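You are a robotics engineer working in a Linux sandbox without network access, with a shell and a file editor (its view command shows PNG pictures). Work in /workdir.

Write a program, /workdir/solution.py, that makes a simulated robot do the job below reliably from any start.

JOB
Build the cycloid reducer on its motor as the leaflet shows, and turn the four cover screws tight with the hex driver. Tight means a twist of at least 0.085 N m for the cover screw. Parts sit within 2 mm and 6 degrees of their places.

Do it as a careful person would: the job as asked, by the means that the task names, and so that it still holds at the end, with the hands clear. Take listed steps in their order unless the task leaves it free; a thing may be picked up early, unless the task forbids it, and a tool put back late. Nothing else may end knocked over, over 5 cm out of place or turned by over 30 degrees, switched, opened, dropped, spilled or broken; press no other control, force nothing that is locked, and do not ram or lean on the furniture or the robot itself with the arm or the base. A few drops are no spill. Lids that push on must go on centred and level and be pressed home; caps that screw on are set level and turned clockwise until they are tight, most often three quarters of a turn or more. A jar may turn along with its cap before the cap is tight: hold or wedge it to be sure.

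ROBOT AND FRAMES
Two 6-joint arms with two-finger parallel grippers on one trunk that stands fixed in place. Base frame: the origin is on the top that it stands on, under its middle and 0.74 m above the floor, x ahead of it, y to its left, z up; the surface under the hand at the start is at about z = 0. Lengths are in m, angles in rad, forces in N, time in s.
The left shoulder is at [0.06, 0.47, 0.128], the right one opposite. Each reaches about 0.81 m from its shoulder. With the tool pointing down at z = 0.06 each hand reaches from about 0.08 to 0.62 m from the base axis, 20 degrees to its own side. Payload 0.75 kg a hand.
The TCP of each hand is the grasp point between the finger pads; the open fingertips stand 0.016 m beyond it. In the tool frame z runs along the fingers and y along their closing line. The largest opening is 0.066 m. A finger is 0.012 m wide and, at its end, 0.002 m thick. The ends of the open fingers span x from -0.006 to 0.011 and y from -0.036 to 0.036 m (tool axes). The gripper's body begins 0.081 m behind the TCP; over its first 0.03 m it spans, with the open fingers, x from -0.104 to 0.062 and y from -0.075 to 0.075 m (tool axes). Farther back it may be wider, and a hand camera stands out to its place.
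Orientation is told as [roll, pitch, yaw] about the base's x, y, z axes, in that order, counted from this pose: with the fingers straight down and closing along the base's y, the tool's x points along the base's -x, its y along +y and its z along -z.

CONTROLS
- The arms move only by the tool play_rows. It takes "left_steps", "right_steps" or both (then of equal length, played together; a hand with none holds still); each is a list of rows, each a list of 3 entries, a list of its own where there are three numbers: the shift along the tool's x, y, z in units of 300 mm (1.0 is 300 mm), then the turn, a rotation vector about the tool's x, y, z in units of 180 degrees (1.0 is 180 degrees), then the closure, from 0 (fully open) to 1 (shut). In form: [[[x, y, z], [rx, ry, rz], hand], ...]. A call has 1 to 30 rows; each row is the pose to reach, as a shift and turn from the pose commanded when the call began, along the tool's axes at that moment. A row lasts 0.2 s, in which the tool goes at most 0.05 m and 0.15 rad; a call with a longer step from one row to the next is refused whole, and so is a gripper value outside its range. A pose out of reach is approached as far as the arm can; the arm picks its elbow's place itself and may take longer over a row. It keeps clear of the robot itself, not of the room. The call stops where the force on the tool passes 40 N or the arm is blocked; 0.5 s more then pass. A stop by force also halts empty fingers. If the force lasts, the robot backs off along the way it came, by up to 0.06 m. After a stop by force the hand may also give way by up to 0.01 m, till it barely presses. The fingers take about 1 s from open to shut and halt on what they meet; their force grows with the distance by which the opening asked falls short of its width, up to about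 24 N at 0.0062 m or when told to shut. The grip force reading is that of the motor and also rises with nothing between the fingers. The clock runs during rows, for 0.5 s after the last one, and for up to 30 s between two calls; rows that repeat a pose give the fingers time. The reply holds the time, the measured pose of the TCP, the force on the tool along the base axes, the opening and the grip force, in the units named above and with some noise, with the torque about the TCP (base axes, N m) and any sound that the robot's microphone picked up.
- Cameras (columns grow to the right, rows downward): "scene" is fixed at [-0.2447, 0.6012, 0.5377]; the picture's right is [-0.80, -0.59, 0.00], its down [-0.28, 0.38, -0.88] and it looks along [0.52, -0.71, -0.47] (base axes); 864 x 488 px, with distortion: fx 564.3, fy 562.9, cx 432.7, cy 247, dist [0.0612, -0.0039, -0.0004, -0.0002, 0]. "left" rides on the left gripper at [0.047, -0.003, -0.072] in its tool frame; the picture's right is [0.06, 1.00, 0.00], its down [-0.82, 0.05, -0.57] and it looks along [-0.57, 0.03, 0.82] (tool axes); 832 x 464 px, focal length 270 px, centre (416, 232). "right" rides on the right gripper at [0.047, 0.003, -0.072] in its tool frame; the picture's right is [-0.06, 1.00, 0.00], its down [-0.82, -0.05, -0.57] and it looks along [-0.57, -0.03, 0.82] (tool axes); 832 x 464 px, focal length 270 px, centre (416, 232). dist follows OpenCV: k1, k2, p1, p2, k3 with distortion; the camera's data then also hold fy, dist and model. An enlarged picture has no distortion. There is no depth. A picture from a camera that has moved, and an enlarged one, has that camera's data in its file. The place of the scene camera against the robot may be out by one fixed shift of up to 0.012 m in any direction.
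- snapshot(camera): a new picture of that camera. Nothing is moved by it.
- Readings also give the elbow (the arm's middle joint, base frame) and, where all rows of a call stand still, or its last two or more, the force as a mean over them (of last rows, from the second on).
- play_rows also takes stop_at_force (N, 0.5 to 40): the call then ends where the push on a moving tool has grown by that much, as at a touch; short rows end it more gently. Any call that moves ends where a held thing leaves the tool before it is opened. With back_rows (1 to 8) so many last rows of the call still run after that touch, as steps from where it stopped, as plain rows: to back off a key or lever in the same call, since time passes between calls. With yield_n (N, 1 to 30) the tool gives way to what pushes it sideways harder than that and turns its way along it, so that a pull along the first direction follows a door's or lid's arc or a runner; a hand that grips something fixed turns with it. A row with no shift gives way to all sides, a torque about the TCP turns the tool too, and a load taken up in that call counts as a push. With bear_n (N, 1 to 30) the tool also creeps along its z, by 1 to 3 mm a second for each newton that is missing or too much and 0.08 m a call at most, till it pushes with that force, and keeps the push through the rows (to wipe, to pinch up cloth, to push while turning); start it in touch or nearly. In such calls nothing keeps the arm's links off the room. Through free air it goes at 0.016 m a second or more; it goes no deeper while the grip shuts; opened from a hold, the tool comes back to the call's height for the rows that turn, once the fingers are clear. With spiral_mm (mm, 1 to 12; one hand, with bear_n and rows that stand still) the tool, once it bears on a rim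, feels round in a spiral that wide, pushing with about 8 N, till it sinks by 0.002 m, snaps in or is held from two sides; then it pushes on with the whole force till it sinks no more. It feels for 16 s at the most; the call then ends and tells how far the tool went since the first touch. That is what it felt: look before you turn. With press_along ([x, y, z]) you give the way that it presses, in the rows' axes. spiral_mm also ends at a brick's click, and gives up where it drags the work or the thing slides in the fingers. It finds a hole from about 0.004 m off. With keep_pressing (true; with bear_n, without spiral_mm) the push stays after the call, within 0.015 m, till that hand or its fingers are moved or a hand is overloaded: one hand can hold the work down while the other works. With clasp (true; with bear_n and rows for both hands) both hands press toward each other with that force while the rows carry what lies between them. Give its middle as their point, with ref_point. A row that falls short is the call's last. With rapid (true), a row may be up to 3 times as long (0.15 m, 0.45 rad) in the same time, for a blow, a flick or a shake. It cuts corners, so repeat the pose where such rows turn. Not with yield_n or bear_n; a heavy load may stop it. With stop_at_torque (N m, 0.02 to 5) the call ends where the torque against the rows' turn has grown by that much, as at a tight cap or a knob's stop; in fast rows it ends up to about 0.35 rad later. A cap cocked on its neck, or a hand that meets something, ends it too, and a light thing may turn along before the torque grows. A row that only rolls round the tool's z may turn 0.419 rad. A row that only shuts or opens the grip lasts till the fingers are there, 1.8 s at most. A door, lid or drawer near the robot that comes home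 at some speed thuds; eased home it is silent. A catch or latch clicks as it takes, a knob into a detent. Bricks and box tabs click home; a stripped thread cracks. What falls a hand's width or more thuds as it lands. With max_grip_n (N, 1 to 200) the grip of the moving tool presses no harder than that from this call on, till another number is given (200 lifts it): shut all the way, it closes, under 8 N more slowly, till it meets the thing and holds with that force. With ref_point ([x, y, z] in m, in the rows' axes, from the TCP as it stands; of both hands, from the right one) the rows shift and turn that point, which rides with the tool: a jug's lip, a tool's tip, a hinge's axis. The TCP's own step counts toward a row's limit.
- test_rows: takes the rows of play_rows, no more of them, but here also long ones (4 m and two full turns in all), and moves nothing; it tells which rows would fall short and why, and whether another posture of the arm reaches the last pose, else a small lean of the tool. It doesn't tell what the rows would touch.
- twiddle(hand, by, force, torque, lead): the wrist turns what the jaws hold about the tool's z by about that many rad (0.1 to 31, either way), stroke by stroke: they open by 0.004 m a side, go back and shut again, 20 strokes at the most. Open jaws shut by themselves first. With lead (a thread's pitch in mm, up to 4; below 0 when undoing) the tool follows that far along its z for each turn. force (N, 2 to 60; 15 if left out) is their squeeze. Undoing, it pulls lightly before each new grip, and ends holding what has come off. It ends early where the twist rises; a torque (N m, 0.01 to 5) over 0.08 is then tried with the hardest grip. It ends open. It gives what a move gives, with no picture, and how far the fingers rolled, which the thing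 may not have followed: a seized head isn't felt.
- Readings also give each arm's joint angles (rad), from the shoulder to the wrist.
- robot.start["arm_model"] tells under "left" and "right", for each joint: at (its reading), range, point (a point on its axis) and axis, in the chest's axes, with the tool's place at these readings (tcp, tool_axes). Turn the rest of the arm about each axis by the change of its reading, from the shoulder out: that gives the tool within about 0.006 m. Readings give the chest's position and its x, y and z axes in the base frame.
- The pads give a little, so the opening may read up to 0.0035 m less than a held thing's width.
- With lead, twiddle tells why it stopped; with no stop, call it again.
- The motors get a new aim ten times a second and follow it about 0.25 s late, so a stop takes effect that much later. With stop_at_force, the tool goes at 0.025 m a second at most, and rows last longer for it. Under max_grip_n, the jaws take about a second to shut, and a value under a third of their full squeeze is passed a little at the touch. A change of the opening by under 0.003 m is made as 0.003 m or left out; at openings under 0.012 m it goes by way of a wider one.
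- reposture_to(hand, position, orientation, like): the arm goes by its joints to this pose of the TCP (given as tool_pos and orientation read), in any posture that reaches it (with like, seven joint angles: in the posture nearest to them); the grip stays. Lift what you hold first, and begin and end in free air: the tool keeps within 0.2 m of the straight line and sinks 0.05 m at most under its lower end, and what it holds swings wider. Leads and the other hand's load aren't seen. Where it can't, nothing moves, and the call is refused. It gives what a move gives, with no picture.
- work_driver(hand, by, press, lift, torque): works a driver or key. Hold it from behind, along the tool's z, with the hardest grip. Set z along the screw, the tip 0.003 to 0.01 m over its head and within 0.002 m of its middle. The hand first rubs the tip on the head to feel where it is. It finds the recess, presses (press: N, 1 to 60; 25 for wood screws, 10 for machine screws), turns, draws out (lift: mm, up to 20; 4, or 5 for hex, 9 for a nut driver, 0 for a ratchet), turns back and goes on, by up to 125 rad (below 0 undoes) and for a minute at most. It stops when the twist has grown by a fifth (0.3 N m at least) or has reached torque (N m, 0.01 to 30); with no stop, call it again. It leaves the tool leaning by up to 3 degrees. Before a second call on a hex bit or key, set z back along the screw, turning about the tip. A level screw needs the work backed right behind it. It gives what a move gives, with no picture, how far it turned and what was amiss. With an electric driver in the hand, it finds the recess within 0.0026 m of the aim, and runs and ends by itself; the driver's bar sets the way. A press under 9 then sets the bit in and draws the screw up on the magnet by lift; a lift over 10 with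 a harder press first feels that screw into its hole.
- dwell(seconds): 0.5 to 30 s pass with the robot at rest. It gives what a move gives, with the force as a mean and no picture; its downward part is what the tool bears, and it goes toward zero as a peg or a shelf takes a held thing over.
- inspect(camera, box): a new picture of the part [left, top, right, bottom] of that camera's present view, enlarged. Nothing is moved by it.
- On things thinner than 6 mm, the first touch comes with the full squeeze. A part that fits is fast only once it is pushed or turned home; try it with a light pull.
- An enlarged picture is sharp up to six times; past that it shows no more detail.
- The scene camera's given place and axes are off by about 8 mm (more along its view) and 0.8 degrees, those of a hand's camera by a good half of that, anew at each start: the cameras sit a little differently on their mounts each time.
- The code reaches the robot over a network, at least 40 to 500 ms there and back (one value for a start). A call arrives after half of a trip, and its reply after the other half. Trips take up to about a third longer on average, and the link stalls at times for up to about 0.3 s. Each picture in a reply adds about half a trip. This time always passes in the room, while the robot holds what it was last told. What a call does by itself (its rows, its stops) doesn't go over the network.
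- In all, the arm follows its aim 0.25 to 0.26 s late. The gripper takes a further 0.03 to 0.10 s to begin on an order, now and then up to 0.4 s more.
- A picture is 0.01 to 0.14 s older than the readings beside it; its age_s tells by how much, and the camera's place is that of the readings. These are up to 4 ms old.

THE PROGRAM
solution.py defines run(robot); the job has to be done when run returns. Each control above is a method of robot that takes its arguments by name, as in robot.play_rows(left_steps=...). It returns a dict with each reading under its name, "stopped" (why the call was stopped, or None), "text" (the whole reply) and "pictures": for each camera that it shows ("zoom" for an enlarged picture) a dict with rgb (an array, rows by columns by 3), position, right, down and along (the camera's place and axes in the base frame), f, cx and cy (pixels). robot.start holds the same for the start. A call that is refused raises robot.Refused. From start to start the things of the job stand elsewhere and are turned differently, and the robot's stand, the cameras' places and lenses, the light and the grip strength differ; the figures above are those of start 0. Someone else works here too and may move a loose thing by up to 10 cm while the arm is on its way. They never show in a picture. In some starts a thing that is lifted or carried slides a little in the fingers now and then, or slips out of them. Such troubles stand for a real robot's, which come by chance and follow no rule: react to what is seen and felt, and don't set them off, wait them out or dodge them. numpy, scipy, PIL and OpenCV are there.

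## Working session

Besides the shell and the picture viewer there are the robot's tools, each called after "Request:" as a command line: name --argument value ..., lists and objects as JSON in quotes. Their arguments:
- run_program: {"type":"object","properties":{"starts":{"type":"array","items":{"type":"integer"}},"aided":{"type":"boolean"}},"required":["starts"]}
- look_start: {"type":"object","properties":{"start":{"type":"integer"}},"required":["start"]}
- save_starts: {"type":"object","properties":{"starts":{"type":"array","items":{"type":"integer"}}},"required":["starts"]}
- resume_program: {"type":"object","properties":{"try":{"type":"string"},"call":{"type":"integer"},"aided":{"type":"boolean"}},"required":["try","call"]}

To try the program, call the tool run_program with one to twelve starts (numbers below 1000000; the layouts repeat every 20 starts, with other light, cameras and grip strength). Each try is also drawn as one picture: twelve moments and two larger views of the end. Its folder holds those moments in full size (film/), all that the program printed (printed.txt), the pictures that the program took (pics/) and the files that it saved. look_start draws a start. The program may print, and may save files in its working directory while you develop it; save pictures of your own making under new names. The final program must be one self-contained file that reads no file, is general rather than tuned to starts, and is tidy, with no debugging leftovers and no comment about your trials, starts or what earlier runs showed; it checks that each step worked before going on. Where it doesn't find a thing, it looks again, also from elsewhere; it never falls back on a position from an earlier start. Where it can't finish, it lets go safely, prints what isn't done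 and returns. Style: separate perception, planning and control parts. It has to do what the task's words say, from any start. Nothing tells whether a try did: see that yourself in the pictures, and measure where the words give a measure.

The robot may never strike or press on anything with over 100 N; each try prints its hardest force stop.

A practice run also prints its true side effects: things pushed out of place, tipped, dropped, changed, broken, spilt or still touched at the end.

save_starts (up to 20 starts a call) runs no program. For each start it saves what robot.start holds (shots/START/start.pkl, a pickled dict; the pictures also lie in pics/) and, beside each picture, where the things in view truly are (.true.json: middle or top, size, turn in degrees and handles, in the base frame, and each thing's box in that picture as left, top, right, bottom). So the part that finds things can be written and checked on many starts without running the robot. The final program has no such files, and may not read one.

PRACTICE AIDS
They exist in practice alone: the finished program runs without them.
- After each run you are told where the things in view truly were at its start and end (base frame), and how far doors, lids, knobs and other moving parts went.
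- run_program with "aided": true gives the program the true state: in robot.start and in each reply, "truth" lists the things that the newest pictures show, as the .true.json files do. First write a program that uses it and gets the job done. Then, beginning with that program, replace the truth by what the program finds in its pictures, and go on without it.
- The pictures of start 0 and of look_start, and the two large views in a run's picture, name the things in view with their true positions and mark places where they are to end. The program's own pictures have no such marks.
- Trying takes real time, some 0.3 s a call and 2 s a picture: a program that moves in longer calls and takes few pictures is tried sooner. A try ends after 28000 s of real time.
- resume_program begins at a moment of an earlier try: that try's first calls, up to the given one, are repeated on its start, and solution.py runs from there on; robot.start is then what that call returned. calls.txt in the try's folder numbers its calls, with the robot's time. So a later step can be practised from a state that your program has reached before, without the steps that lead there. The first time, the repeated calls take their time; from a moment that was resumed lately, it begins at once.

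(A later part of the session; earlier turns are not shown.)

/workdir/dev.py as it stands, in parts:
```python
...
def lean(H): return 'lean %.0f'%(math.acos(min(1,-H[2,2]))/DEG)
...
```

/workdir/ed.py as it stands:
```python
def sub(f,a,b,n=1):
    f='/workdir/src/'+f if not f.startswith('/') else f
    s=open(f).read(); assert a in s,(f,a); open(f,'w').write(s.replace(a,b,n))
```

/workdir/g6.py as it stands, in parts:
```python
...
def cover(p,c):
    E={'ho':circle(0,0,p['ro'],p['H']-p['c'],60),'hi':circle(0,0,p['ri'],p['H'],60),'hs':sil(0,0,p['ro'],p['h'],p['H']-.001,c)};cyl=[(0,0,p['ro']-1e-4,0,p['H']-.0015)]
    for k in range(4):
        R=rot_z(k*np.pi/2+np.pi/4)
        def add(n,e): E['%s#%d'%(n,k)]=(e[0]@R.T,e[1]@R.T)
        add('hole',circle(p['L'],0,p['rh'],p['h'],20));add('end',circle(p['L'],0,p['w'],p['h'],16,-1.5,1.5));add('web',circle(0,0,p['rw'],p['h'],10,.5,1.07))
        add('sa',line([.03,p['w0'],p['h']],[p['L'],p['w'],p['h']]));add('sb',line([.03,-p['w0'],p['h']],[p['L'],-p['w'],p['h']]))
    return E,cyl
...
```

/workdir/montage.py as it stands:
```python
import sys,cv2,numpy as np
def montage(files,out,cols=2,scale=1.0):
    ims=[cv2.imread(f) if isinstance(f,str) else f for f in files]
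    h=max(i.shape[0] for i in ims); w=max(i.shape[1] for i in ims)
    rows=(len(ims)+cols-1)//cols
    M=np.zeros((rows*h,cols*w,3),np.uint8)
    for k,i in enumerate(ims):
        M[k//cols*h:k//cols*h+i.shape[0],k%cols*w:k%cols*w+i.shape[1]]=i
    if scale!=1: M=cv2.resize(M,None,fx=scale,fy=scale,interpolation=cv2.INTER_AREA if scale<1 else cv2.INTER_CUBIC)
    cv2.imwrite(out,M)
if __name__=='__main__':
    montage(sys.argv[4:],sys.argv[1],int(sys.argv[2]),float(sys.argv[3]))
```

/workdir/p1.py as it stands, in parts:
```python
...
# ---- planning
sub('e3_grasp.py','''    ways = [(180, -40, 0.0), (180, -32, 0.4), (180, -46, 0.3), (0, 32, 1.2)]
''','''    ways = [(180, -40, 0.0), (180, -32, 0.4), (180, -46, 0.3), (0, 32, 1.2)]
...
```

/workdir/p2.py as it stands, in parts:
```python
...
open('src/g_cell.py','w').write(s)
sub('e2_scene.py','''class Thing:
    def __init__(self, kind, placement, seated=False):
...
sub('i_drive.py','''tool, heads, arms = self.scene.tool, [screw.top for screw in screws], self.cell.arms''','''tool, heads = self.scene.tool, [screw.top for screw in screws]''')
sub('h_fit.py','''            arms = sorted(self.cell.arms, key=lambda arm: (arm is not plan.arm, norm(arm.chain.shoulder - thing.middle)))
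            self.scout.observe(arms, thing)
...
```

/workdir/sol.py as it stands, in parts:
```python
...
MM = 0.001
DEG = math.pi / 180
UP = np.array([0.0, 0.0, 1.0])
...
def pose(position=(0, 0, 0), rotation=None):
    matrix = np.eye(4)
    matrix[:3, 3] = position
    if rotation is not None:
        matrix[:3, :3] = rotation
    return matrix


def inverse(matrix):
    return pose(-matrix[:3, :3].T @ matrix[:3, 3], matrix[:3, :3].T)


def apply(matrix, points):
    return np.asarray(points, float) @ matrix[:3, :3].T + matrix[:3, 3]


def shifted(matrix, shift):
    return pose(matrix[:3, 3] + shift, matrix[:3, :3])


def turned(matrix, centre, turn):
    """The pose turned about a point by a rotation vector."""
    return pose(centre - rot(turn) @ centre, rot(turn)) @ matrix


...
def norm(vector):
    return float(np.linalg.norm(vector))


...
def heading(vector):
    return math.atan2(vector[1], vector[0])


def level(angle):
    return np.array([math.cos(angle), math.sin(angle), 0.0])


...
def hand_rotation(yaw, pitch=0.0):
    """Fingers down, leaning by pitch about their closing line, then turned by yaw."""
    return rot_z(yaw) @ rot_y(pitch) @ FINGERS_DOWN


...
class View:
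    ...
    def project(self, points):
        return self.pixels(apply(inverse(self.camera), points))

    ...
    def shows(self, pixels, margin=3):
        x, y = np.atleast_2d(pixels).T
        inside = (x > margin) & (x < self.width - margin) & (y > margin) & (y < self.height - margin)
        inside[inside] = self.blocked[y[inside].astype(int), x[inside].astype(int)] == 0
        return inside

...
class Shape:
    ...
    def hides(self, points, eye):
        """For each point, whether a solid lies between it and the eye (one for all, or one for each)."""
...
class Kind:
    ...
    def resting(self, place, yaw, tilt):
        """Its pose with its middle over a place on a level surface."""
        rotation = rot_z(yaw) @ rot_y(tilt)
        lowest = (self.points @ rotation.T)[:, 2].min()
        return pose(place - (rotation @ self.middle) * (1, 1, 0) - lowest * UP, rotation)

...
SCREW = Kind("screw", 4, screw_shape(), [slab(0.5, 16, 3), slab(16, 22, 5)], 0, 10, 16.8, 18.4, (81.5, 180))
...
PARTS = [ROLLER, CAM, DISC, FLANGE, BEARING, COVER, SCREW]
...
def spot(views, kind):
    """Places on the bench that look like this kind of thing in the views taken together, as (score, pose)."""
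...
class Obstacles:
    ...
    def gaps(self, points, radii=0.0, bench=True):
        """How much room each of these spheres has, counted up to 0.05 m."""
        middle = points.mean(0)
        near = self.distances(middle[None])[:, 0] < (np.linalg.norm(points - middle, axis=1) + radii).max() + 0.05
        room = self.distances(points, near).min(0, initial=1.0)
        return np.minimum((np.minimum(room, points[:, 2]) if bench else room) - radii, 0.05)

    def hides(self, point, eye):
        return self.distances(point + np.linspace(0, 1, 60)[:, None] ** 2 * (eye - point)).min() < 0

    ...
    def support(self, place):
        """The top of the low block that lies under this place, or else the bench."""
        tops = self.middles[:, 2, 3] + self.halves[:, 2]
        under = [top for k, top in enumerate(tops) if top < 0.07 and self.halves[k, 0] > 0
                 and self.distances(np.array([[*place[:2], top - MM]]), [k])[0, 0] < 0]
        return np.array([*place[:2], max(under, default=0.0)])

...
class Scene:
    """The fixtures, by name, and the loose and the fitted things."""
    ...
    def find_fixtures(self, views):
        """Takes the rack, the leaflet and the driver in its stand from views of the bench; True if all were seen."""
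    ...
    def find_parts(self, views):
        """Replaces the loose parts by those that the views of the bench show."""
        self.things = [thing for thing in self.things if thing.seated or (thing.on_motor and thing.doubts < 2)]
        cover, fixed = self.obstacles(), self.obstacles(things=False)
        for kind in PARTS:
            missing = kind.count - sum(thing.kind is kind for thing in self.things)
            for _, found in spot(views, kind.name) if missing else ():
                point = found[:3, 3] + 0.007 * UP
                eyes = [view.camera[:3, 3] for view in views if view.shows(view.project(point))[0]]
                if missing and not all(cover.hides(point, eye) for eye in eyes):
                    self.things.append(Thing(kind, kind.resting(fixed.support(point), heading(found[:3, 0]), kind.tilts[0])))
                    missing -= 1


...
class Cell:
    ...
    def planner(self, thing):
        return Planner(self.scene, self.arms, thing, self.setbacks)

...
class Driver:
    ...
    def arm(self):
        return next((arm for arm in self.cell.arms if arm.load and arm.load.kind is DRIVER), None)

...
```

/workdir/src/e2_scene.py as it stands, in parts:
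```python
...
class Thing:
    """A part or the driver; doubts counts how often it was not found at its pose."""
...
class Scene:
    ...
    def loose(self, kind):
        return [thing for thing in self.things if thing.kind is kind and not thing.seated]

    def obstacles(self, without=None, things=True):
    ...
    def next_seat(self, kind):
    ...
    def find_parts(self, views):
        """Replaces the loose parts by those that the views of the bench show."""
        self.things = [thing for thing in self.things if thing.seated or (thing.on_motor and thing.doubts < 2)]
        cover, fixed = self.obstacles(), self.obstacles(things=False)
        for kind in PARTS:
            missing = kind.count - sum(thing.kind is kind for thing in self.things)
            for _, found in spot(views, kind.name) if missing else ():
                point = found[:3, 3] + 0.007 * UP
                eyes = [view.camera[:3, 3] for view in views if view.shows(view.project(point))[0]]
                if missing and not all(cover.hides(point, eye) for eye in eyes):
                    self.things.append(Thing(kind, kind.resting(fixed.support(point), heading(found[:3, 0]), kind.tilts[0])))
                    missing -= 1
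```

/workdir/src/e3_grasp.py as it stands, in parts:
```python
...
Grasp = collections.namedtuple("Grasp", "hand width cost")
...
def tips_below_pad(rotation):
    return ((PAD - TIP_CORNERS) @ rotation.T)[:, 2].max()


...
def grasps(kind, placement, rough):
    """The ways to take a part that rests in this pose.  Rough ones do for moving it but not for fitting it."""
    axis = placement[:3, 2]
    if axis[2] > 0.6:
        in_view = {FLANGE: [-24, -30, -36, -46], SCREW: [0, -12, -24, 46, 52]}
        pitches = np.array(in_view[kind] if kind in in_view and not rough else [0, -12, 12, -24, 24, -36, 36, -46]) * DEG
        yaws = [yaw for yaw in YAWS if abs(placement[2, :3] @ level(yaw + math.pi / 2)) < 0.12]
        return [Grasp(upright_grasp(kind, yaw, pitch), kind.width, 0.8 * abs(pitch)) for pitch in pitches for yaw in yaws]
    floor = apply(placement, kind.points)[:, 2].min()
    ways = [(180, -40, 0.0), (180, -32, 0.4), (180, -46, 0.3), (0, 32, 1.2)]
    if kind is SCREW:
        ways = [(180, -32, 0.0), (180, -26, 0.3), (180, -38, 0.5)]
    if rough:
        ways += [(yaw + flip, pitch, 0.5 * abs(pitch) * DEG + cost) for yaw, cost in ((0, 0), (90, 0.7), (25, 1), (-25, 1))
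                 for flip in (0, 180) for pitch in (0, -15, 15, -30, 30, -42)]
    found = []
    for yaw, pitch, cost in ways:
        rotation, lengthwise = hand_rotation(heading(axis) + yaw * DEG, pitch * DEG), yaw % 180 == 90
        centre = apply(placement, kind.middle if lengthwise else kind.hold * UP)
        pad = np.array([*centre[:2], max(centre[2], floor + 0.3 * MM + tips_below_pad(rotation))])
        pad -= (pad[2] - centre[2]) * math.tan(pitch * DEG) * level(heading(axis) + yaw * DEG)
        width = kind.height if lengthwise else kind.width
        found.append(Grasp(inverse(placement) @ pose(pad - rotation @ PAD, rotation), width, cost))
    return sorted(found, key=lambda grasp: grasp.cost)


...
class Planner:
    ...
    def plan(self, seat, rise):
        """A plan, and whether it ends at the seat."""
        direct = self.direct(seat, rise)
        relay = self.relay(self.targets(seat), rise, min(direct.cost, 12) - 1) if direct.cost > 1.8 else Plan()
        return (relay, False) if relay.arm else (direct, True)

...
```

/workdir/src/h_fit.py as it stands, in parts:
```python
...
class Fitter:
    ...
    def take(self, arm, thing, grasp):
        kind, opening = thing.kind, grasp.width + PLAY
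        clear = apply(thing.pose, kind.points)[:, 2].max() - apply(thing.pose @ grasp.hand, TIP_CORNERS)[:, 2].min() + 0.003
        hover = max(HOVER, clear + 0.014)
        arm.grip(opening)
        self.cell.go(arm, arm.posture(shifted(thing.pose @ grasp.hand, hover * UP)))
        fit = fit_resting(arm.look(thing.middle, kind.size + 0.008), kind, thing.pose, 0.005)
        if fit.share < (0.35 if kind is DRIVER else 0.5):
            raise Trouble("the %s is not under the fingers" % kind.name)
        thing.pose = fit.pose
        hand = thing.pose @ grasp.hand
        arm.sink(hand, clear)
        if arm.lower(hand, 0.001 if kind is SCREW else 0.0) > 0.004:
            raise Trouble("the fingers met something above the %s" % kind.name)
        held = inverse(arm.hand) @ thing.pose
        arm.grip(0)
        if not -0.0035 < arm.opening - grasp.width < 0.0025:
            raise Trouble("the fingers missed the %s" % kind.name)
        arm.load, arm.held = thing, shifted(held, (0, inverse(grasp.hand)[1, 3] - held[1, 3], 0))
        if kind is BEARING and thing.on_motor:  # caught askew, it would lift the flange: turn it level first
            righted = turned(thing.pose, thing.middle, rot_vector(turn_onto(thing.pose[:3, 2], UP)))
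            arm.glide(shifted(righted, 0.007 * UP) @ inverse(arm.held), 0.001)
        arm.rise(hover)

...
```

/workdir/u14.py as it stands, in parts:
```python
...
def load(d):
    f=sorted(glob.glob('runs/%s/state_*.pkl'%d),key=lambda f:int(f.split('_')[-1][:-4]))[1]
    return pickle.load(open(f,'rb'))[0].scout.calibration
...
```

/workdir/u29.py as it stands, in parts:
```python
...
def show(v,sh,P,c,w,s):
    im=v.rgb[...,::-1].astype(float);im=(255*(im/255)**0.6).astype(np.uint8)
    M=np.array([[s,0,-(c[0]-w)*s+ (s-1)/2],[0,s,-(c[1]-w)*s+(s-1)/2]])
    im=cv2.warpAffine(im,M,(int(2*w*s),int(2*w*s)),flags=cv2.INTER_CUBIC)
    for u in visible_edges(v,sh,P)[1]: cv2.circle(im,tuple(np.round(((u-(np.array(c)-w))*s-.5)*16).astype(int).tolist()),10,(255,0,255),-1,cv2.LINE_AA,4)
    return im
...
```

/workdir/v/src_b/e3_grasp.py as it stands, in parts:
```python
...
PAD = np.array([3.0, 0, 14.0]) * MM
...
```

View /workdir/v/a.png

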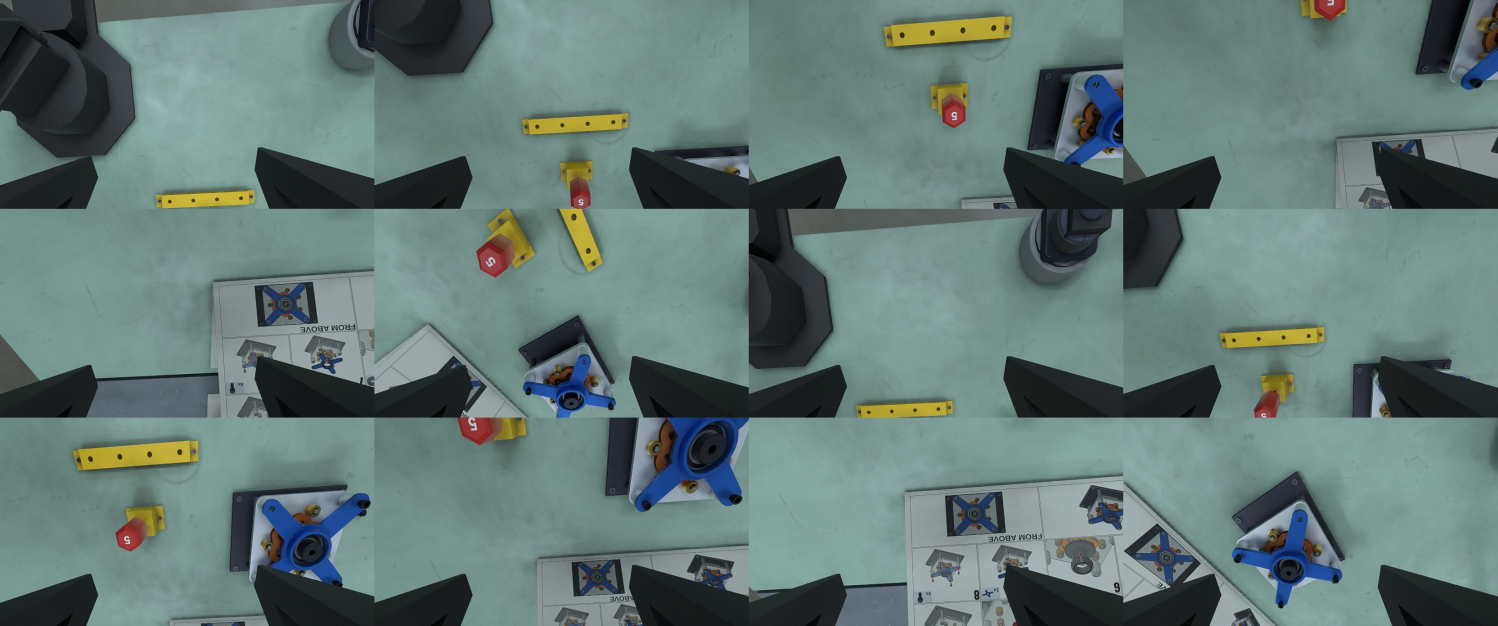

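View /workdir/v/b.png

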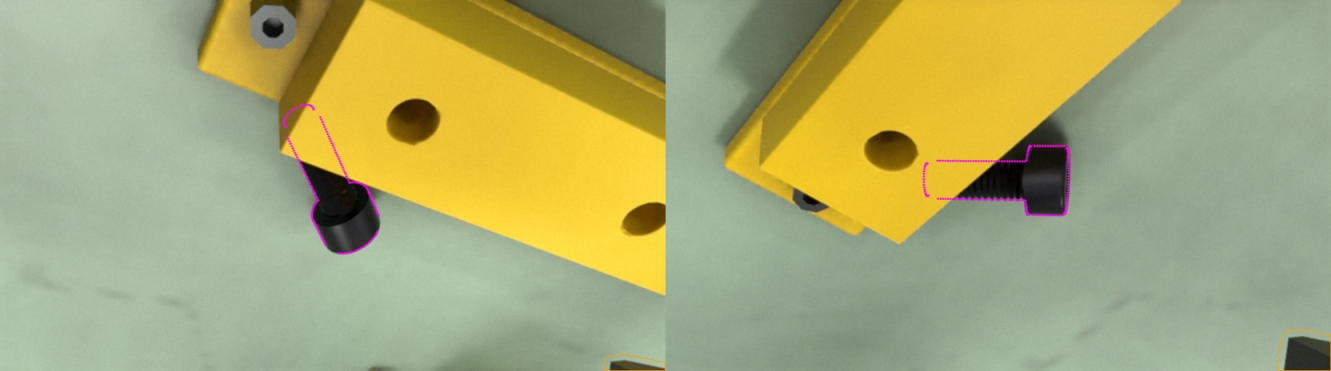

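```bash
cd /workdir && R=runs/073_start152; ls $R/pics/*.png | sed 's/.*\///' | sort -n | tail -30 | tr '\n' ' '; python3 montage.py v/a.png 3 0.6 $R/pics/{964,966,968,970,972,974}_zoom.png 2>&1 | tail -1;  python3 - <<'E'
import json,glob
for n in range(940,1010):
    try: j=json.load(open('runs/073_start152/pics/%d_zoom.json'%n))
    except: continue
    print(n,[round(x,2) for x in j['position']],end='; ')
E
```

```text
976_zoom.png 978_zoom.png 980_zoom.png 982_zoom.png 984_zoom.png 986_zoom.png 988_zoom.png 990_zoom.png 992_zoom.png 994_zoom.png 996_zoom.png 998_zoom.png 1001_zoom.png 1003_zoom.png 1005_zoom.png 1007_zoom.png 1009_zoom.png 1011_zoom.png 1013_zoom.png 1015_zoom.png 1018_zoom.png 1020_zoom.png 1022_zoom.png 1024_zoom.png 1027_zoom.png 1029_zoom.png 1031_zoom.png 1033_zoom.png 1035_zoom.png 1037_zoom.png AttributeError: 'NoneType' object has no attribute 'shape'
941 [0.27, -0.21, 0.39]; 943 [0.32, -0.21, 0.39]; 945 [0.37, -0.21, 0.37]; 947 [0.25, -0.21, 0.38]; 950 [0.16, 0.21, 0.4]; 952 [0.2, 0.21, 0.39]; 954 [0.27, 0.21, 0.39]; 956 [0.33, 0.21, 0.38]; 958 [0.37, 0.21, 0.37]; 960 [0.25, 0.21, 0.38]; 963 [0.16, 0.27, 0.4]; 965 [0.2, 0.27, 0.39]; 967 [0.27, 0.27, 0.39]; 969 [0.33, 0.27, 0.38]; 971 [0.37, 0.27, 0.37]; 973 [0.25, 0.26, 0.38]; 976 [0.16, -0.27, 0.4]; 978 [0.2, -0.27, 0.4]; 980 [0.27, -0.27, 0.39]; 982 [0.32, -0.27, 0.38]; 984 [0.37, -0.27, 0.37]; 986 [0.25, -0.27, 0.38]; 988 [0.15, -0.18, 0.4]; 990 [0.2, -0.18, 0.4]; 992 [0.27, -0.18, 0.39]; 994 [0.33, -0.18, 0.38]; 996 [0.37, -0.18, 0.38]; 998 [0.25, -0.17, 0.38]; 1001 [0.16, 0.18, 0.4]; 1003 [0.2, 0.18, 0.4]; 1005 [0.27, 0.18, 0.39]; 1007 [0.33, 0.18, 0.38]; 1009 [0.37, 0.18, 0.37]; 
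```

```bash
cd /workdir && R=runs/073_start152; python3 montage.py v/a.png 3 0.6 $R/pics/{1001,1003,1005,1007,1009,1011}_zoom.png; grep -n "find_parts" $R/log.txt | head -3
```

```text
21:[68 140s] find_parts -> {'roller': 7, 'cam': 1, 'disc': 1, 'flange': 1, 'bearing': 1, 'cover': 1, 'screw': 4}
40:[132 262s] find_parts -> {'roller': 6, 'cam': 1, 'disc': 1, 'flange': 1, 'bearing': 1, 'cover': 1, 'screw': 3}
264:[748 1372s] find_parts -> {}
```

View /workdir/v/a.png

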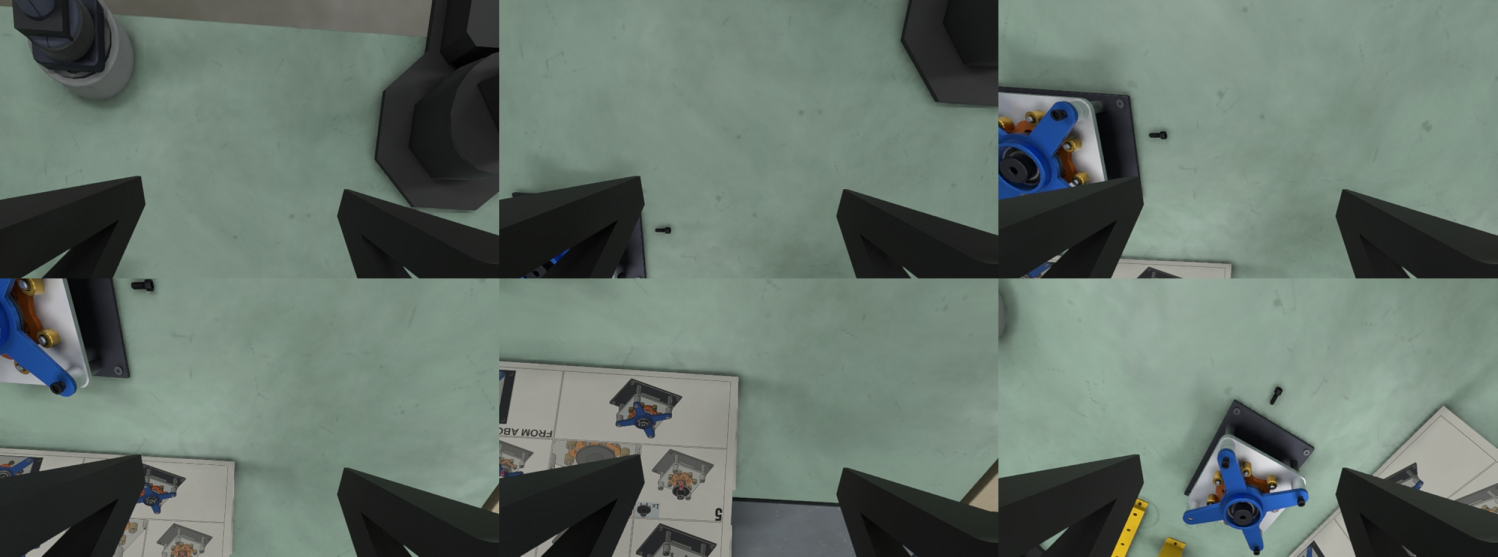

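```bash
cd /workdir && sed -n 88,163p src/c1_parts.py; cat u48.py
```

```text
def held_screw_shape():
    """What shows of a screw from as near as the fingers hold it."""
    return head_shape().cylinder(2.75, 0.5, 16).ring(2.75, 0.5)


def driver_shape():
    """z runs from the tip to the handle, x through a corner of the handle and of the bit."""
    shape = Shape(1.0).solid(13.1, 67.5, 122).solid(8.1, 61, 125.6).solid(5.6, 52.4, 61).solid(2.3, 1, 52.4)
    corners = np.array([level(k * math.pi / 3) for k in range(7)])
    outline = [(6.9, 52.4), (9.0, 61.1), (15.3, 67.7), (15.3, 122.6), (11.0, 126)]
    for radius, height in outline[:1] + outline[2:]:
        shape.path(radius * corners + height * UP)
    for corner in corners[:6]:
        shape.path([radius * corner + height * UP for radius, height in outline[:-1]])
        shape.path([2.8 * corner + height * UP for height in (0.8, 51)])
    return shape.add(Shape(0.2).path(2.8 * corners), pose())


def slab(low, high, radius, half=(0, 0), at=(0, 0), turn=0.0):
    """An upright block with rounded corners, from mm: its middle as a pose, its half sizes and its rounding."""
    return pose(np.array([*at, (low + high) / 2]) * MM, rot_z(turn)), np.array([*half, (high - low) / 2]) * MM, radius * MM


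def slab_points(slabs):
    """Points on the lower and upper rims of these slabs."""
    rim = np.array([level(k * math.pi / 6) for k in range(12)]).round(9)
    return np.vstack([apply(middle, rim * radius + np.sign(rim) * half * (share, share, 0) + end * half * UP)
                      for middle, half, radius in slabs for end in (-1, 1)
                      for share in ((1, 0.75, 0.5) if half[0] else (1,))])


class Kind:
    """What is known of one kind of part; lengths are given in mm and angles in degrees.

    period is the turn after which it looks the same (0 for a round thing).  The fingers take it where it is
    width across: a standing one with their tips at floor, a lying one at hold.  tilts are those at which it rests.
    """

    def __init__(self, name, count, shape, slabs, period, width, floor, hold=0, tilts=(0,)):
        self.name, self.count, self.shape, self.slabs, self.period = name, count, shape, slabs, period * DEG
        self.width, self.floor, self.hold, self.tilts = width * MM, floor * MM, hold * MM, np.array(tilts) * DEG
        self.points = slab_points(slabs)
        self.height = self.points[:, 2].max()
        self.middle = self.height / 2 * UP
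        self.size = np.linalg.norm(self.points - self.middle, axis=1).max()
        self.grain = 0.6 * MM if self.size < 0.025 else 1.2 * MM

    def shape_at(self, placement):
        """What shows of it in this pose: a screw stands on its tip only in a hole."""
        return head_shape() if self is SCREW and placement[2, 2] > 0.9 else self.shape

    def resting(self, place, yaw, tilt):
        """Its pose with its middle over a place on a level surface."""
        rotation = rot_z(yaw) @ rot_y(tilt)
        lowest = (self.points @ rotation.T)[:, 2].min()
        return pose(place - (rotation @ self.middle) * (1, 1, 0) - lowest * UP, rotation)

    def turns(self):
        """The turns about its axis that make no difference."""
        return [pose(rotation=rot_z(turn)) for turn in np.arange(0, 6.2, self.period or 15 * DEG)]


ROLLER = Kind("roller", 7, roller_shape(), [slab(0, 16, 7)], 0, 14, 4.5, 11, (0, 90))
CAM = Kind("cam", 1, cam_shape(), [slab(0, 17, 12)], 360, 24, 6, 12)
DISC = Kind("disc", 1, disc_shape(), [slab(0, 7.6, 39.5), slab(0, 16.6, 16)], 60, 32, 9.6)
FLANGE = Kind("flange", 1, flange_shape(), [slab(0, 21.3, 30), slab(0, 50, 12.5)], 60, 25, 31, 40)
BEARING = Kind("bearing", 1, bearing_shape(), [slab(0, 12, 21)], 0, 42, 3)
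COVER = Kind("cover", 1, cover_shape(), [slab(0, 6.8, 11.5, (72.5, 0), turn=k * math.pi / 4) for k in (1, 3)]
             + [slab(0, 6.8, 27.5), slab(0, 20, 25)], 90, 50, 9.5)
SCREW = Kind("screw", 4, screw_shape(), [slab(0.5, 16, 3), slab(16, 22, 5)], 0, 10, 16.8, 18.4, (81.5, 180))
DRIVER = Kind("driver", 1, driver_shape(), [slab(0, 55, 3), slab(52, 66, 9), slab(66, 126, 15.4)], 60, 26.7, 76, 86)
PARTS = [ROLLER, CAM, DISC, FLANGE, BEARING, COVER, SCREW]


from dev import *
Arm.lens_shift=np.zeros(3)
job,_=pickle.load(open('runs/072_start7/state_1172.pkl','rb'));D=job.driver;A=D.arm;tool=job.scene.tool
mouth,yaw=apply(tool.pose,STAND_DEPTH*UP),heading(tool.pose[:3,0]);hand=D.hand_for(mouth,yaw)
ahead=unit((mouth-apply(hand,A.mount[:3,3]))*(1,1,0));goal=A.posture(shifted(hand,0.022*UP-0.03*ahead+0.014*np.cross(UP,ahead)))
ob=job.scene.obstacles(A.load);load=apply(A.held,DRIVER.points)
c=plan_route(ob,A.chain,A.angles,goal,A.opening,load);print(len(c),A.aim_known,A.angles,goal)
P=[A.angles]
for k in c: P+=row_steps(A.chain,P[-1],k)+[k]
for q in P: print(apply(A.chain.true_hand(q),A.held[:3,3])*1000,'gap %.1f'%(ob.arm_gap(A.chain,q,A.opening,load)*1000),q)
```

```bash
cd /workdir && python3 - <<'E'
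from ed import sub
sub('e3_grasp.py','''    ways = [(180, -40, 0.0), (180, -32, 0.4), (180, -46, 0.3), (0, 32, 1.2)]
    if kind is SCREW:
        ways = [(180, -32, 0.0), (180, -26, 0.3), (180, -38, 0.5)]
    if rough:
        ways += [(yaw + flip, pitch, 0.5 * abs(pitch) * DEG + cost) for yaw, cost in ((0, 0), (90, 0.7), (25, 1), (-25, 1))
                 for flip in (0, 180) for pitch in (0, -15, 15, -30, 30, -42)]
    found = []
    for yaw, pitch, cost in ways:
        rotation, lengthwise = hand_rotation(heading(axis) + yaw * DEG, pitch * DEG), yaw % 180 == 90
        centre = apply(placement, kind.middle if lengthwise else kind.hold * UP)
        pad = np.array([*centre[:2], max(centre[2], floor + 0.3 * MM + tips_below_pad(rotation))])
        pad -= (pad[2] - centre[2]) * math.tan(pitch * DEG) * level(heading(axis) + yaw * DEG)
        width = kind.height if lengthwise else kind.width
        found.append(Grasp(inverse(placement) @ pose(pad - rotation @ PAD, rotation), width, cost))
''','''    ways = [(180, -40, 0, 0.0), (180, -32, 0, 0.4), (180, -46, 0, 0.3), (0, 32, 0, 1.2)]
    if kind is SCREW:
        ways = [(180, -32, 0, 0.0), (180, -26, 0, 0.3), (180, -38, 0, 0.5)]
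    if rough:
        skews = ((0, 0), (90, 0.7), (25, 1), (-25, 1), (45, 2), (-45, 2), (68, 2), (-68, 2))
        ways += [(skew + flip, pitch, aside, cost + 0.5 * abs(pitch) * DEG + 0.6 * abs(aside)) for skew, cost in skews
                 for flip in (0, 180) for pitch in (0, -15, 15, -30, 30, -42) for aside in (0, -2.5, 2.5)]
    found = []
    for yaw, pitch, aside, cost in ways:
        rotation, lengthwise = hand_rotation(heading(axis) + yaw * DEG, pitch * DEG), math.sin(yaw * DEG) ** 2
        centre = apply(placement, kind.hold * UP + lengthwise * (kind.middle - kind.hold * UP))
        pad = np.array([*centre[:2], max(centre[2], floor + 0.3 * MM + tips_below_pad(rotation))])
        pad += (aside * MM - (pad[2] - centre[2]) * math.tan(pitch * DEG)) * level(heading(axis) + yaw * DEG)
        width = kind.width + lengthwise * (kind.height - kind.width)
        found.append(Grasp(inverse(placement) @ pose(pad - rotation @ PAD, rotation), width, cost))
''')
sub('h_fit.py','''        if not -0.0035 < arm.opening - grasp.width < 0.0025:
''','''        if not min(kind.width, grasp.width) - 0.0035 < arm.opening < grasp.width + 0.0025:
''')
sub('e2_scene.py','''        cover, fixed = self.obstacles(), self.obstacles(things=False)
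        for kind in PARTS:
            missing = kind.count - sum(thing.kind is kind for thing in self.things)
            for _, found in spot(views, kind.name) if missing else ():
                point = found[:3, 3] + 0.007 * UP
                eyes = [view.camera[:3, 3] for view in views if view.shows(view.project(point))[0]]
                if missing and not all(cover.hides(point, eye) for eye in eyes):
                    self.things.append(Thing(kind, kind.resting(fixed.support(point), heading(found[:3, 0]), kind.tilts[0])))
                    missing -= 1
''','''        cover = self.obstacles()
        for groups in ([views], [[view] for view in views]):
            for kind in PARTS:
                if self.missing(kind):
                    hits = [(*hit, group) for group in groups for hit in spot(group, kind.name)]
                    for _, found, group in sorted(hits, key=lambda hit: -hit[0]):
                        self.admit(kind, found, group, cover)

    def missing(self, kind):
        return kind.count - sum(thing.kind is kind for thing in self.things)

    def admit(self, kind, found, views, cover):
        """Adds a part that was spotted in these views, unless it is known or they can't see that place."""
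        point = found[:3, 3] + 0.007 * UP
        eyes = [view.camera[:3, 3] for view in views if view.shows(view.project(point))[0]]
        known = any(norm((thing.middle - point)[:2]) < max(kind.size, thing.kind.size) for thing in self.things)
        if self.missing(kind) and not known and not all(cover.hides(point, eye) for eye in eyes):
            place = self.obstacles(things=False).support(point)
            self.things.append(Thing(kind, kind.resting(place, heading(found[:3, 0]), kind.tilts[0])))
''')
E
python3 build.py; cat > u50.py <<'E'
from dev import *
job,_=pickle.load(open('runs/073_start141/state_1054.pkl','rb'));S=job.scene
t=S.loose(SCREW)[0];seat=S.next_seat(SCREW);M=S.fixtures['motor'];P0=t.pose.copy()
print(t.middle*1000,heading(P0[:3,2])/DEG,S.fixtures['rack'][:2,3]*1000,heading(S.fixtures['rack'][:3,0])/DEG, S.obstacles(t).gaps(apply(P0,SCREW.points),bench=False).min())
rk=S.fixtures['rack']
n=rk[:3,1]*np.sign((rk[:3,3]-t.middle)@rk[:3,1])
for d,turn in[(0,0),(2,0),(4,0),(0,20),(2,40),(5,-20),(0,-30)]:
    t.pose=shifted(turned(P0,t.middle,turn*DEG*UP),d*MM*n);t0=time.time()
    g=S.obstacles(t).gaps(apply(t.pose,SCREW.points),bench=False).min()
    p,f=job.cell.planner(t).plan(M@seat.pose,seat.rise)
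    H=t.pose@p.grasp.hand if p.arm else None
    print(d,turn,'gap %.1f'%(g*1000),p.arm and (p.arm.side,round(p.cost,1),round(p.grasp.width*1000,1),round(p.grasp.cost,2),lean(H)),f,'%.1fs'%(time.time()-t0))
    t.pose=P0
E
python3 u50.py; cat u2.py | head -30
```

```text
[ 177.1 -221.4    4.5] 48.406903057246254 [ 157.1 -154.8] 90.0 -0.001102854247827979
0 0 gap -1.1 ('right', np.float64(3.8), np.float64(16.0), 2.0, 'lean 0') False 0.9s
2 0 gap -3.0 ('right', np.float64(5.1), np.float64(16.0), 3.5, 'lean 0') False 0.9s
4 0 gap -4.4 None True 0.8s
0 20 gap 1.4 ('right', np.float64(4.9), np.float64(20.3), 2.0, 'lean 0') False 0.9s
2 40 gap 1.2 ('right', np.float64(4.6), np.float64(22.0), 2.2, 'lean 0') False 0.9s
5 -20 gap -5.9 ('right', np.float64(4.0), np.float64(12.1), 2.5, 'lean 0') False 0.8s
0 -30 gap -2.9 ('right', np.float64(1.6), np.float64(10.0), 0.0, 'lean 0') False 0.7s
from dv import *
MOT={0:(.32,-.08),10:(.32,-.08),14:(.32,-.08),1:(.27,.07),3:(.32,.02),7:(.32,.02),11:(.32,.02),13:(.32,.02),4:(.32,-.03),6:(.32,-.03),18:(.32,-.03),19:(.32,-.03),5:(.37,-.03),9:(.37,-.03),12:(.37,-.03),2:(.37,-.03),8:(.27,-.03),15:(.27,-.03),16:(.37,.07),17:(.27,.02)}
def load(n):
    res,T=pickle.load(open('v/svc%d.pkl'%n,'rb'));return [r[3] for r in res],[(k[0],t) for k,t in T],pose([*MOT[n],.06],rot_z(-math.pi/2))
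if __name__=='__main__':
  for n in range(20):
    V,T,M=load(n);t0=time.time();o=[]
    for k in('motor','leaflet','rack','driver'):
        o.append(k[:4]+' '+' '.join('%.2f(%.3f,%.3f,%.0f)'%(s,*p[:2,3],heading(p[:3,0])/DEG) for s,p in spot(V,k)[:2]))
    print(n,MOT[n],*o,[(t['centre'][:2],t['yaw']) for k,t in T if k=='leaflet'],'%.1fs'%(time.time()-t0))
```

```bash
cd /workdir && python3 - <<'E'
from ed import sub
sub('e2_scene.py','''        cover = self.obstacles()
        for groups in ([views], [[view] for view in views]):
            for kind in PARTS:
''','''        for groups in ([views], [[view] for view in views]):
            cover = self.obstacles()
            for kind in PARTS:
''')
sub('e2_scene.py','''        known = any(norm((thing.middle - point)[:2]) < max(kind.size, thing.kind.size) for thing in self.things)
''','''        known = any(norm((thing.middle - point)[:2]) < kind.size for thing in self.loose(kind))
''')
sub('e2_scene.py','''        """Replaces the loose parts by those that the views of the bench show."""
''','''        """Replaces the loose parts by those that the views show: all taken together, and then each by itself."""
''')
E
python3 build.py; cat > u51.py <<'E'
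from u2 import *
import sol
for n in range(20):
    V,T,M=load(n);S=Scene();ok=S.find_fixtures(V);S.fixtures['motor']=M;t0=time.time();S.find_parts(V);e=[]
    for k in PARTS:
        tr=[t for kk,t in T if kk==k.name]
        if len(S.loose(k))!=k.count: print(n,'MISSING',k.name)
        for t in S.loose(k): e.append(min(norm(t.middle-u['centre']) for u in tr))
    o=[]
    cover=S.obstacles()
    for k in PARTS:
        tr=[t for kk,t in T if kk==k.name];fp=[];tp=collections.Counter()
        for v in V:
            for s,p in spot([v],k.name):
                pt=p[:3,3]+.007*UP;d=[norm((pt-u['centre'])[:2]) for u in tr]
                if min(d)<max(k.size,.012): tp[int(np.argmin(d))]=max(tp[int(np.argmin(d))],s)
                elif not cover.hides(pt,v.camera[:3,3]) and v.shows(v.project(pt))[0]: fp.append((round(s,2),np.round(pt[:2]*1000).tolist()))
        if fp or len(tp)<len(tr): o.append((k.name,len(tp),round(min(tp.values()),2),fp[:3]))
    print(n,ok,'max err %.1f'%(max(e)*1000),o,flush=True)
E
python3 u51.py 2>&1 | cut -c1-260
```

```text
0 True max err 1.8 [('roller', 7, 0.98, [(0.42, [197.0, -222.0]), (0.48, [270.0, -279.0]), (0.43, [199.0, -222.0])]), ('flange', 1, 1.0, [(0.32, [-59.0, 429.0]), (0.32, [-51.0, -433.0])])]
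1 True max err 3.0 [('roller', 7, 1.0, [(0.5, [143.0, -62.0]), (0.48, [221.0, -180.0]), (0.43, [221.0, -133.0])]), ('flange', 1, 1.0, [(0.32, [-61.0, 435.0])])]
2 True max err 2.8 [('roller', 7, 1.0, [(0.43, [241.0, -173.0]), (0.49, [318.0, -230.0]), (0.44, [319.0, -276.0])])]
3 True max err 2.5 [('roller', 7, 0.97, [(0.46, [269.0, -229.0]), (0.46, [269.0, -182.0]), (0.32, [292.0, -229.0])]), ('flange', 1, 1.0, [(0.32, [-58.0, 433.0]), (0.31, [-47.0, -431.0])])]
4 True max err 3.2 [('roller', 7, 1.0, [(0.42, [192.0, -172.0]), (0.47, [271.0, -229.0]), (0.44, [271.0, -276.0])])]
5 True max err 2.1 [('roller', 7, 0.99, [(0.33, [239.0, -175.0]), (0.48, [321.0, -232.0]), (0.45, [321.0, -279.0])])]
6 True max err 1.8 [('roller', 7, 0.98, [(0.4, [198.0, -173.0]), (0.37, [264.0, -233.0]), (0.34, [263.0, -274.0])])]
7 True max err 2.2 [('roller', 7, 0.99, [(0.5, [267.0, -182.0]), (0.37, [264.0, -223.0]), (0.46, [270.0, -181.0])]), ('flange', 1, 1.0, [(0.32, [-55.0, -431.0])])]
8 True max err 2.6 [('roller', 7, 1.0, [(0.46, [220.0, -230.0]), (0.44, [220.0, -276.0]), (0.4, [149.0, -172.0])]), ('flange', 1, 1.0, [(0.38, [-90.0, 435.0])])]
9 True max err 2.6 [('roller', 7, 0.87, [(0.48, [318.0, -231.0]), (0.45, [317.0, -277.0]), (0.41, [240.0, -174.0])])]
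10 True max err 3.4 [('roller', 7, 0.82, [(0.59, [267.0, -280.0]), (0.5, [267.0, -324.0]), (0.41, [197.0, -223.0])]), ('flange', 1, 1.0, [(0.33, [-57.0, 431.0]), (0.34, [717.0, 126.0])])]
11 True max err 3.2 [('roller', 7, 0.99, [(0.47, [269.0, -228.0]), (0.45, [270.0, -181.0]), (0.33, [292.0, -229.0])]), ('flange', 1, 1.0, [(0.32, [-50.0, 437.0])])]
12 True max err 2.5 [('roller', 7, 0.95, [(0.49, [241.0, -172.0]), (0.49, [319.0, -231.0]), (0.46, [319.0, -278.0])])]
13 True max err 2.2 [('roller', 7, 0.63, [(0.46, [270.0, -181.0]), (0.46, [270.0, -227.0]), (0.37, [199.0, -123.0])]), ('flange', 1, 1.0, [(0.34, [-88.0, -429.0])])]
14 True max err 2.7 [('roller', 7, 0.6, [(0.43, [199.0, -221.0]), (0.48, [271.0, -280.0]), (0.42, [200.0, -222.0])]), ('flange', 1, 1.0, [(0.34, [-86.0, -434.0])])]
15 True max err 1.9 [('roller', 7, 0.99, [(0.47, [220.0, -232.0]), (0.44, [220.0, -278.0]), (0.39, [151.0, -174.0])]), ('flange', 1, 1.0, [(0.33, [-61.0, 435.0])])]
16 True max err 2.6 [('roller', 7, 0.95, [(0.67, [345.0, -120.0]), (0.51, [258.0, -61.0]), (0.5, [320.0, -178.0])])]
17 True max err 1.9 [('roller', 7, 0.68, [(0.46, [221.0, -182.0]), (0.46, [221.0, -228.0]), (0.38, [149.0, -124.0])])]
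18 True max err 2.7 [('roller', 7, 0.77, [(0.61, [268.0, -231.0]), (0.55, [269.0, -276.0]), (0.4, [192.0, -173.0])]), ('screw', 4, 0.92, [(0.41, [159.0, 96.0]), (0.4, [279.0, 98.0])])]
19 True max err 3.1 [('roller', 7, 0.96, [(0.4, [192.0, -173.0]), (0.47, [270.0, -231.0]), (0.45, [270.0, -277.0])]), ('flange', 1, 1.0, [(0.32, [-58.0, 435.0])])]
```

```bash
cd /workdir && awk '/tighten ===== 4/{f=1} f' runs/073_start140/log.txt | cut -c1-210 | head -60
```

```text
[851 1226s] tighten ===== 4 left
[854 1233s]  139_fallen_driver 0.83/414 [ 1.4 -3.   0.4  0.  -0.1  0.4]  0.1s
[854 1233s]  take right driver at [ 288. -304.   67.] lean 15 cost 0.0
[857 1238s]   140_resting_driver 0.56/590 [ 0.3  0.1 -0.8  0.4 -0.3 -0. ]  0.1s
[860 1244s]   sink -> [ 1.8  1.8  2.1  0.3 -0.4 -0.1] trim [ -5.1  -5.9 -17.4]
[880 1268s]   lower -> [ 3.1  6.   2.5  0.4 -0.   0.1] F[-0.6, 0.0, 0.1]
[882 1272s]  take -> w 25.8
[883 1272s]  141_held_driver 0.81/559 [ 0.8  0.9 -0.   1.8 -1.   0.2]  0.1s
[885 1275s]   142_held_driver 0.65/550 [-0.2 -0.1  3.3  1.4  0.6 -0.2]  0.1s
[886 1275s]   143_assembly 0.57/1589 [-0.1  0.4 -0.4 -0.   0.4 -0. ]  0.3s
[887 1275s]   144_seated_screw 0.86/193 [-0.  -0.1  6.3 -0.2 -1.   0. ] true-err [ 1.2  2.5 -0.8] tilt 0 0.0s
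[887 1275s]  sight -> left 6.3 T [0.105]
[892 1290s]  peck yaw 409 ([-5]) aim [0. 0.] poised [1.1 1.4] tip [1.2 2.8 5.9] OUT left 6.3 T [0.105] held [ 1.   1.5  3.3  1.3 -0.8 -0.3] Q0.08 hy -163
[894 1292s]  145_held_driver 0.68/549 [ 0.4 -1.1 -2.7 -0.5  0.  -0.2]  0.1s
[898 1298s]  peck yaw 405 ([-9]) aim [ 0.  -0.2] poised [ 0.2 -0. ] tip [0.8 1.3 2.9] OUT left 6.3 T [0.105] held [-0.1  0.2  0.6  1.  -0.4 -0.5] Q0.09 hy -167
[900 1300s]  146_held_driver 0.83/555 [-0.3  0.8 -2.3 -0.1  0.1 -0. ]  0.1s
[902 1302s]   147_held_driver 0.82/555 [-0.   0.  -0.  -0.  -0.   0.1]  0.1s
[903 1302s]   148_assembly 0.55/1634 [ 0.   0.2 -0.3 -0.1  0.4 -0.1]  0.3s
[904 1302s]   149_seated_screw 0.56/194 [-0.1 -0.2  6.4 -0.2 -0.9  0. ] true-err [ 1.3  2.2 -0.7] tilt 0 0.1s
[904 1302s] TROUBLE Trouble("a screw's head is not to be seen")
[904 1302s] tighten ===== 4 left
[906 1305s]   150_held_driver 0.82/555 [-0.  0. -0. -0. -0. -0.]  0.1s
[907 1305s]   151_assembly 0.57/1649 [-0.4  0.3 -0.5 -0.   0.4 -0.1]  0.3s
[908 1305s]   152_seated_screw 0.58/194 [-0.1 -0.2  6.1 -0.4 -0.9  0. ] true-err [ 0.8  2.4 -1. ] tilt 0 0.1s
[908 1305s] TROUBLE Trouble("a screw's head is not to be seen")
[908 1305s] tighten ===== 4 left
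[910 1308s]   153_held_driver 0.75/558 [-0. -0. -0. -0.  0.  0.]  0.1s
[911 1308s]   154_assembly 0.57/1638 [ 0.   0.5 -0.5 -0.   0.4 -0.1]  0.3s
[912 1308s]   155_seated_screw 0.55/193 [-0.1 -0.1  5.8 -0.6 -1.1  0. ] true-err [ 1.3  2.7 -1.4] tilt 0 0.1s
[912 1308s] TROUBLE Trouble("a screw's head is not to be seen")
[912 1308s] tighten ===== 4 left
[914 1310s]   156_held_driver 0.71/557 [ 0.3 -0.5 -0.  -0.4 -0.2 -0.2]  0.1s
[915 1310s]   157_assembly 0.56/1637 [-0.2  0.3 -0.7 -0.   0.4 -0.1]  0.3s
[916 1310s]   158_seated_screw 0.59/193 [-0.1  0.   5.5 -0.7 -1.2  0. ] true-err [ 1.1  2.6 -1.9] tilt 0 0.0s
[916 1310s] TROUBLE Trouble("a screw's head is not to be seen")
[916 1310s] tighten ===== 4 left
[918 1313s]   159_held_driver 0.81/555 [-0.3  0.5  0.   0.4  0.2  0.2]  0.1s
[919 1313s]   160_assembly 0.55/1646 [ 0.1  0.4 -0.4 -0.1  0.4 -0. ]  0.3s
[920 1313s]   161_seated_screw 0.62/193 [-0.1 -0.2  6.3 -0.4 -0.9  0. ] true-err [ 1.3  2.5 -0.8] tilt 0 0.0s
[920 1313s]  sight -> left 6.3 T [0.105]
[925 1328s]  peck yaw 408 ([2]) aim [0. 0.] poised [1.6 2.2] tip [0.8 1.7 0.4] OUT left 6.3 T [0.105] held [ 0.2  1.1 -1.8  1.  -0.3 -0.5] Q0.09 hy -164
[927 1330s]  162_held_driver 0.85/556 [-0.   0.1  0.1  0.1  0.  -0. ]  0.1s
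[931 1337s]  peck yaw 404 ([1]) aim [-0.2 -0.2] poised [0.6 0.6] tip [-1.   1.9  0.4] OUT left 6.3 T [0.105] held [ 0.3  1.2 -1.7  1.  -0.3 -0.5] Q0.07 hy -168
[933 1339s]  163_held_driver 0.85/556 [ 0.1 -0.1  0.  -0.3 -0.1 -0.1]  0.1s
[935 1341s]   164_held_driver 0.83/554 [-0.  -0.   0.  -0.  -0.   0.1]  0.1s
[936 1341s]   165_assembly 0.57/1639 [ 0.2  0.3 -0.4 -0.1  0.4 -0.1]  0.3s
[937 1341s]   166_seated_screw 0.58/194 [-0.1 -0.1  6.1 -0.5 -0.9  0. ] true-err [ 1.4  2.4 -1.1] tilt 0 0.1s
[937 1341s] TROUBLE Trouble("a screw's head is not to be seen")
[937 1341s] stow 
[939 1345s]  167_held_driver 0.60/536 [ 0.4  0.3  2.1  2.2 -1.5 -0.3]  0.1s
[939 1345s]  168_held_driver 0.81/523 [ 0.8  1.2 -3.3  3.4 -2.3  0.1]  0.5s
[940 1345s]  169_hole 1.00/70 [-0.  0.  0.  0. -0.  0.]  0.0s
[940 1345s]  enter_stand seen-rest [-0.  0.  0.]
[947 1358s]   170_held_driver 0.77/549 [-0.5 -0.7  0.3 -1.8  1.4 -0.1]  0.1s
[951 1364s]  enter_stand -> shift [0. 0. 0.] tip [ 0.8  1.3 -5.6] hy 151
[960 1375s]  lower -> [ 1.6  2.2 12.7  0.  -0.1 -0.3] F[-6.2, -6.1, 19.2]
[960 1375s] TROUBLE Trouble('the driver does not go down in its stand')
[961 1377s] stow 
[963 1378s]  171_held_driver 0.82/559 [-0.2 -0.3  0.1 -0.9  0.5  0. ]  0.1s
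[964 1378s]  172_hole 1.00/70 [-0.1  0.1  0.   0.  -0.  -0. ]  0.0s
```

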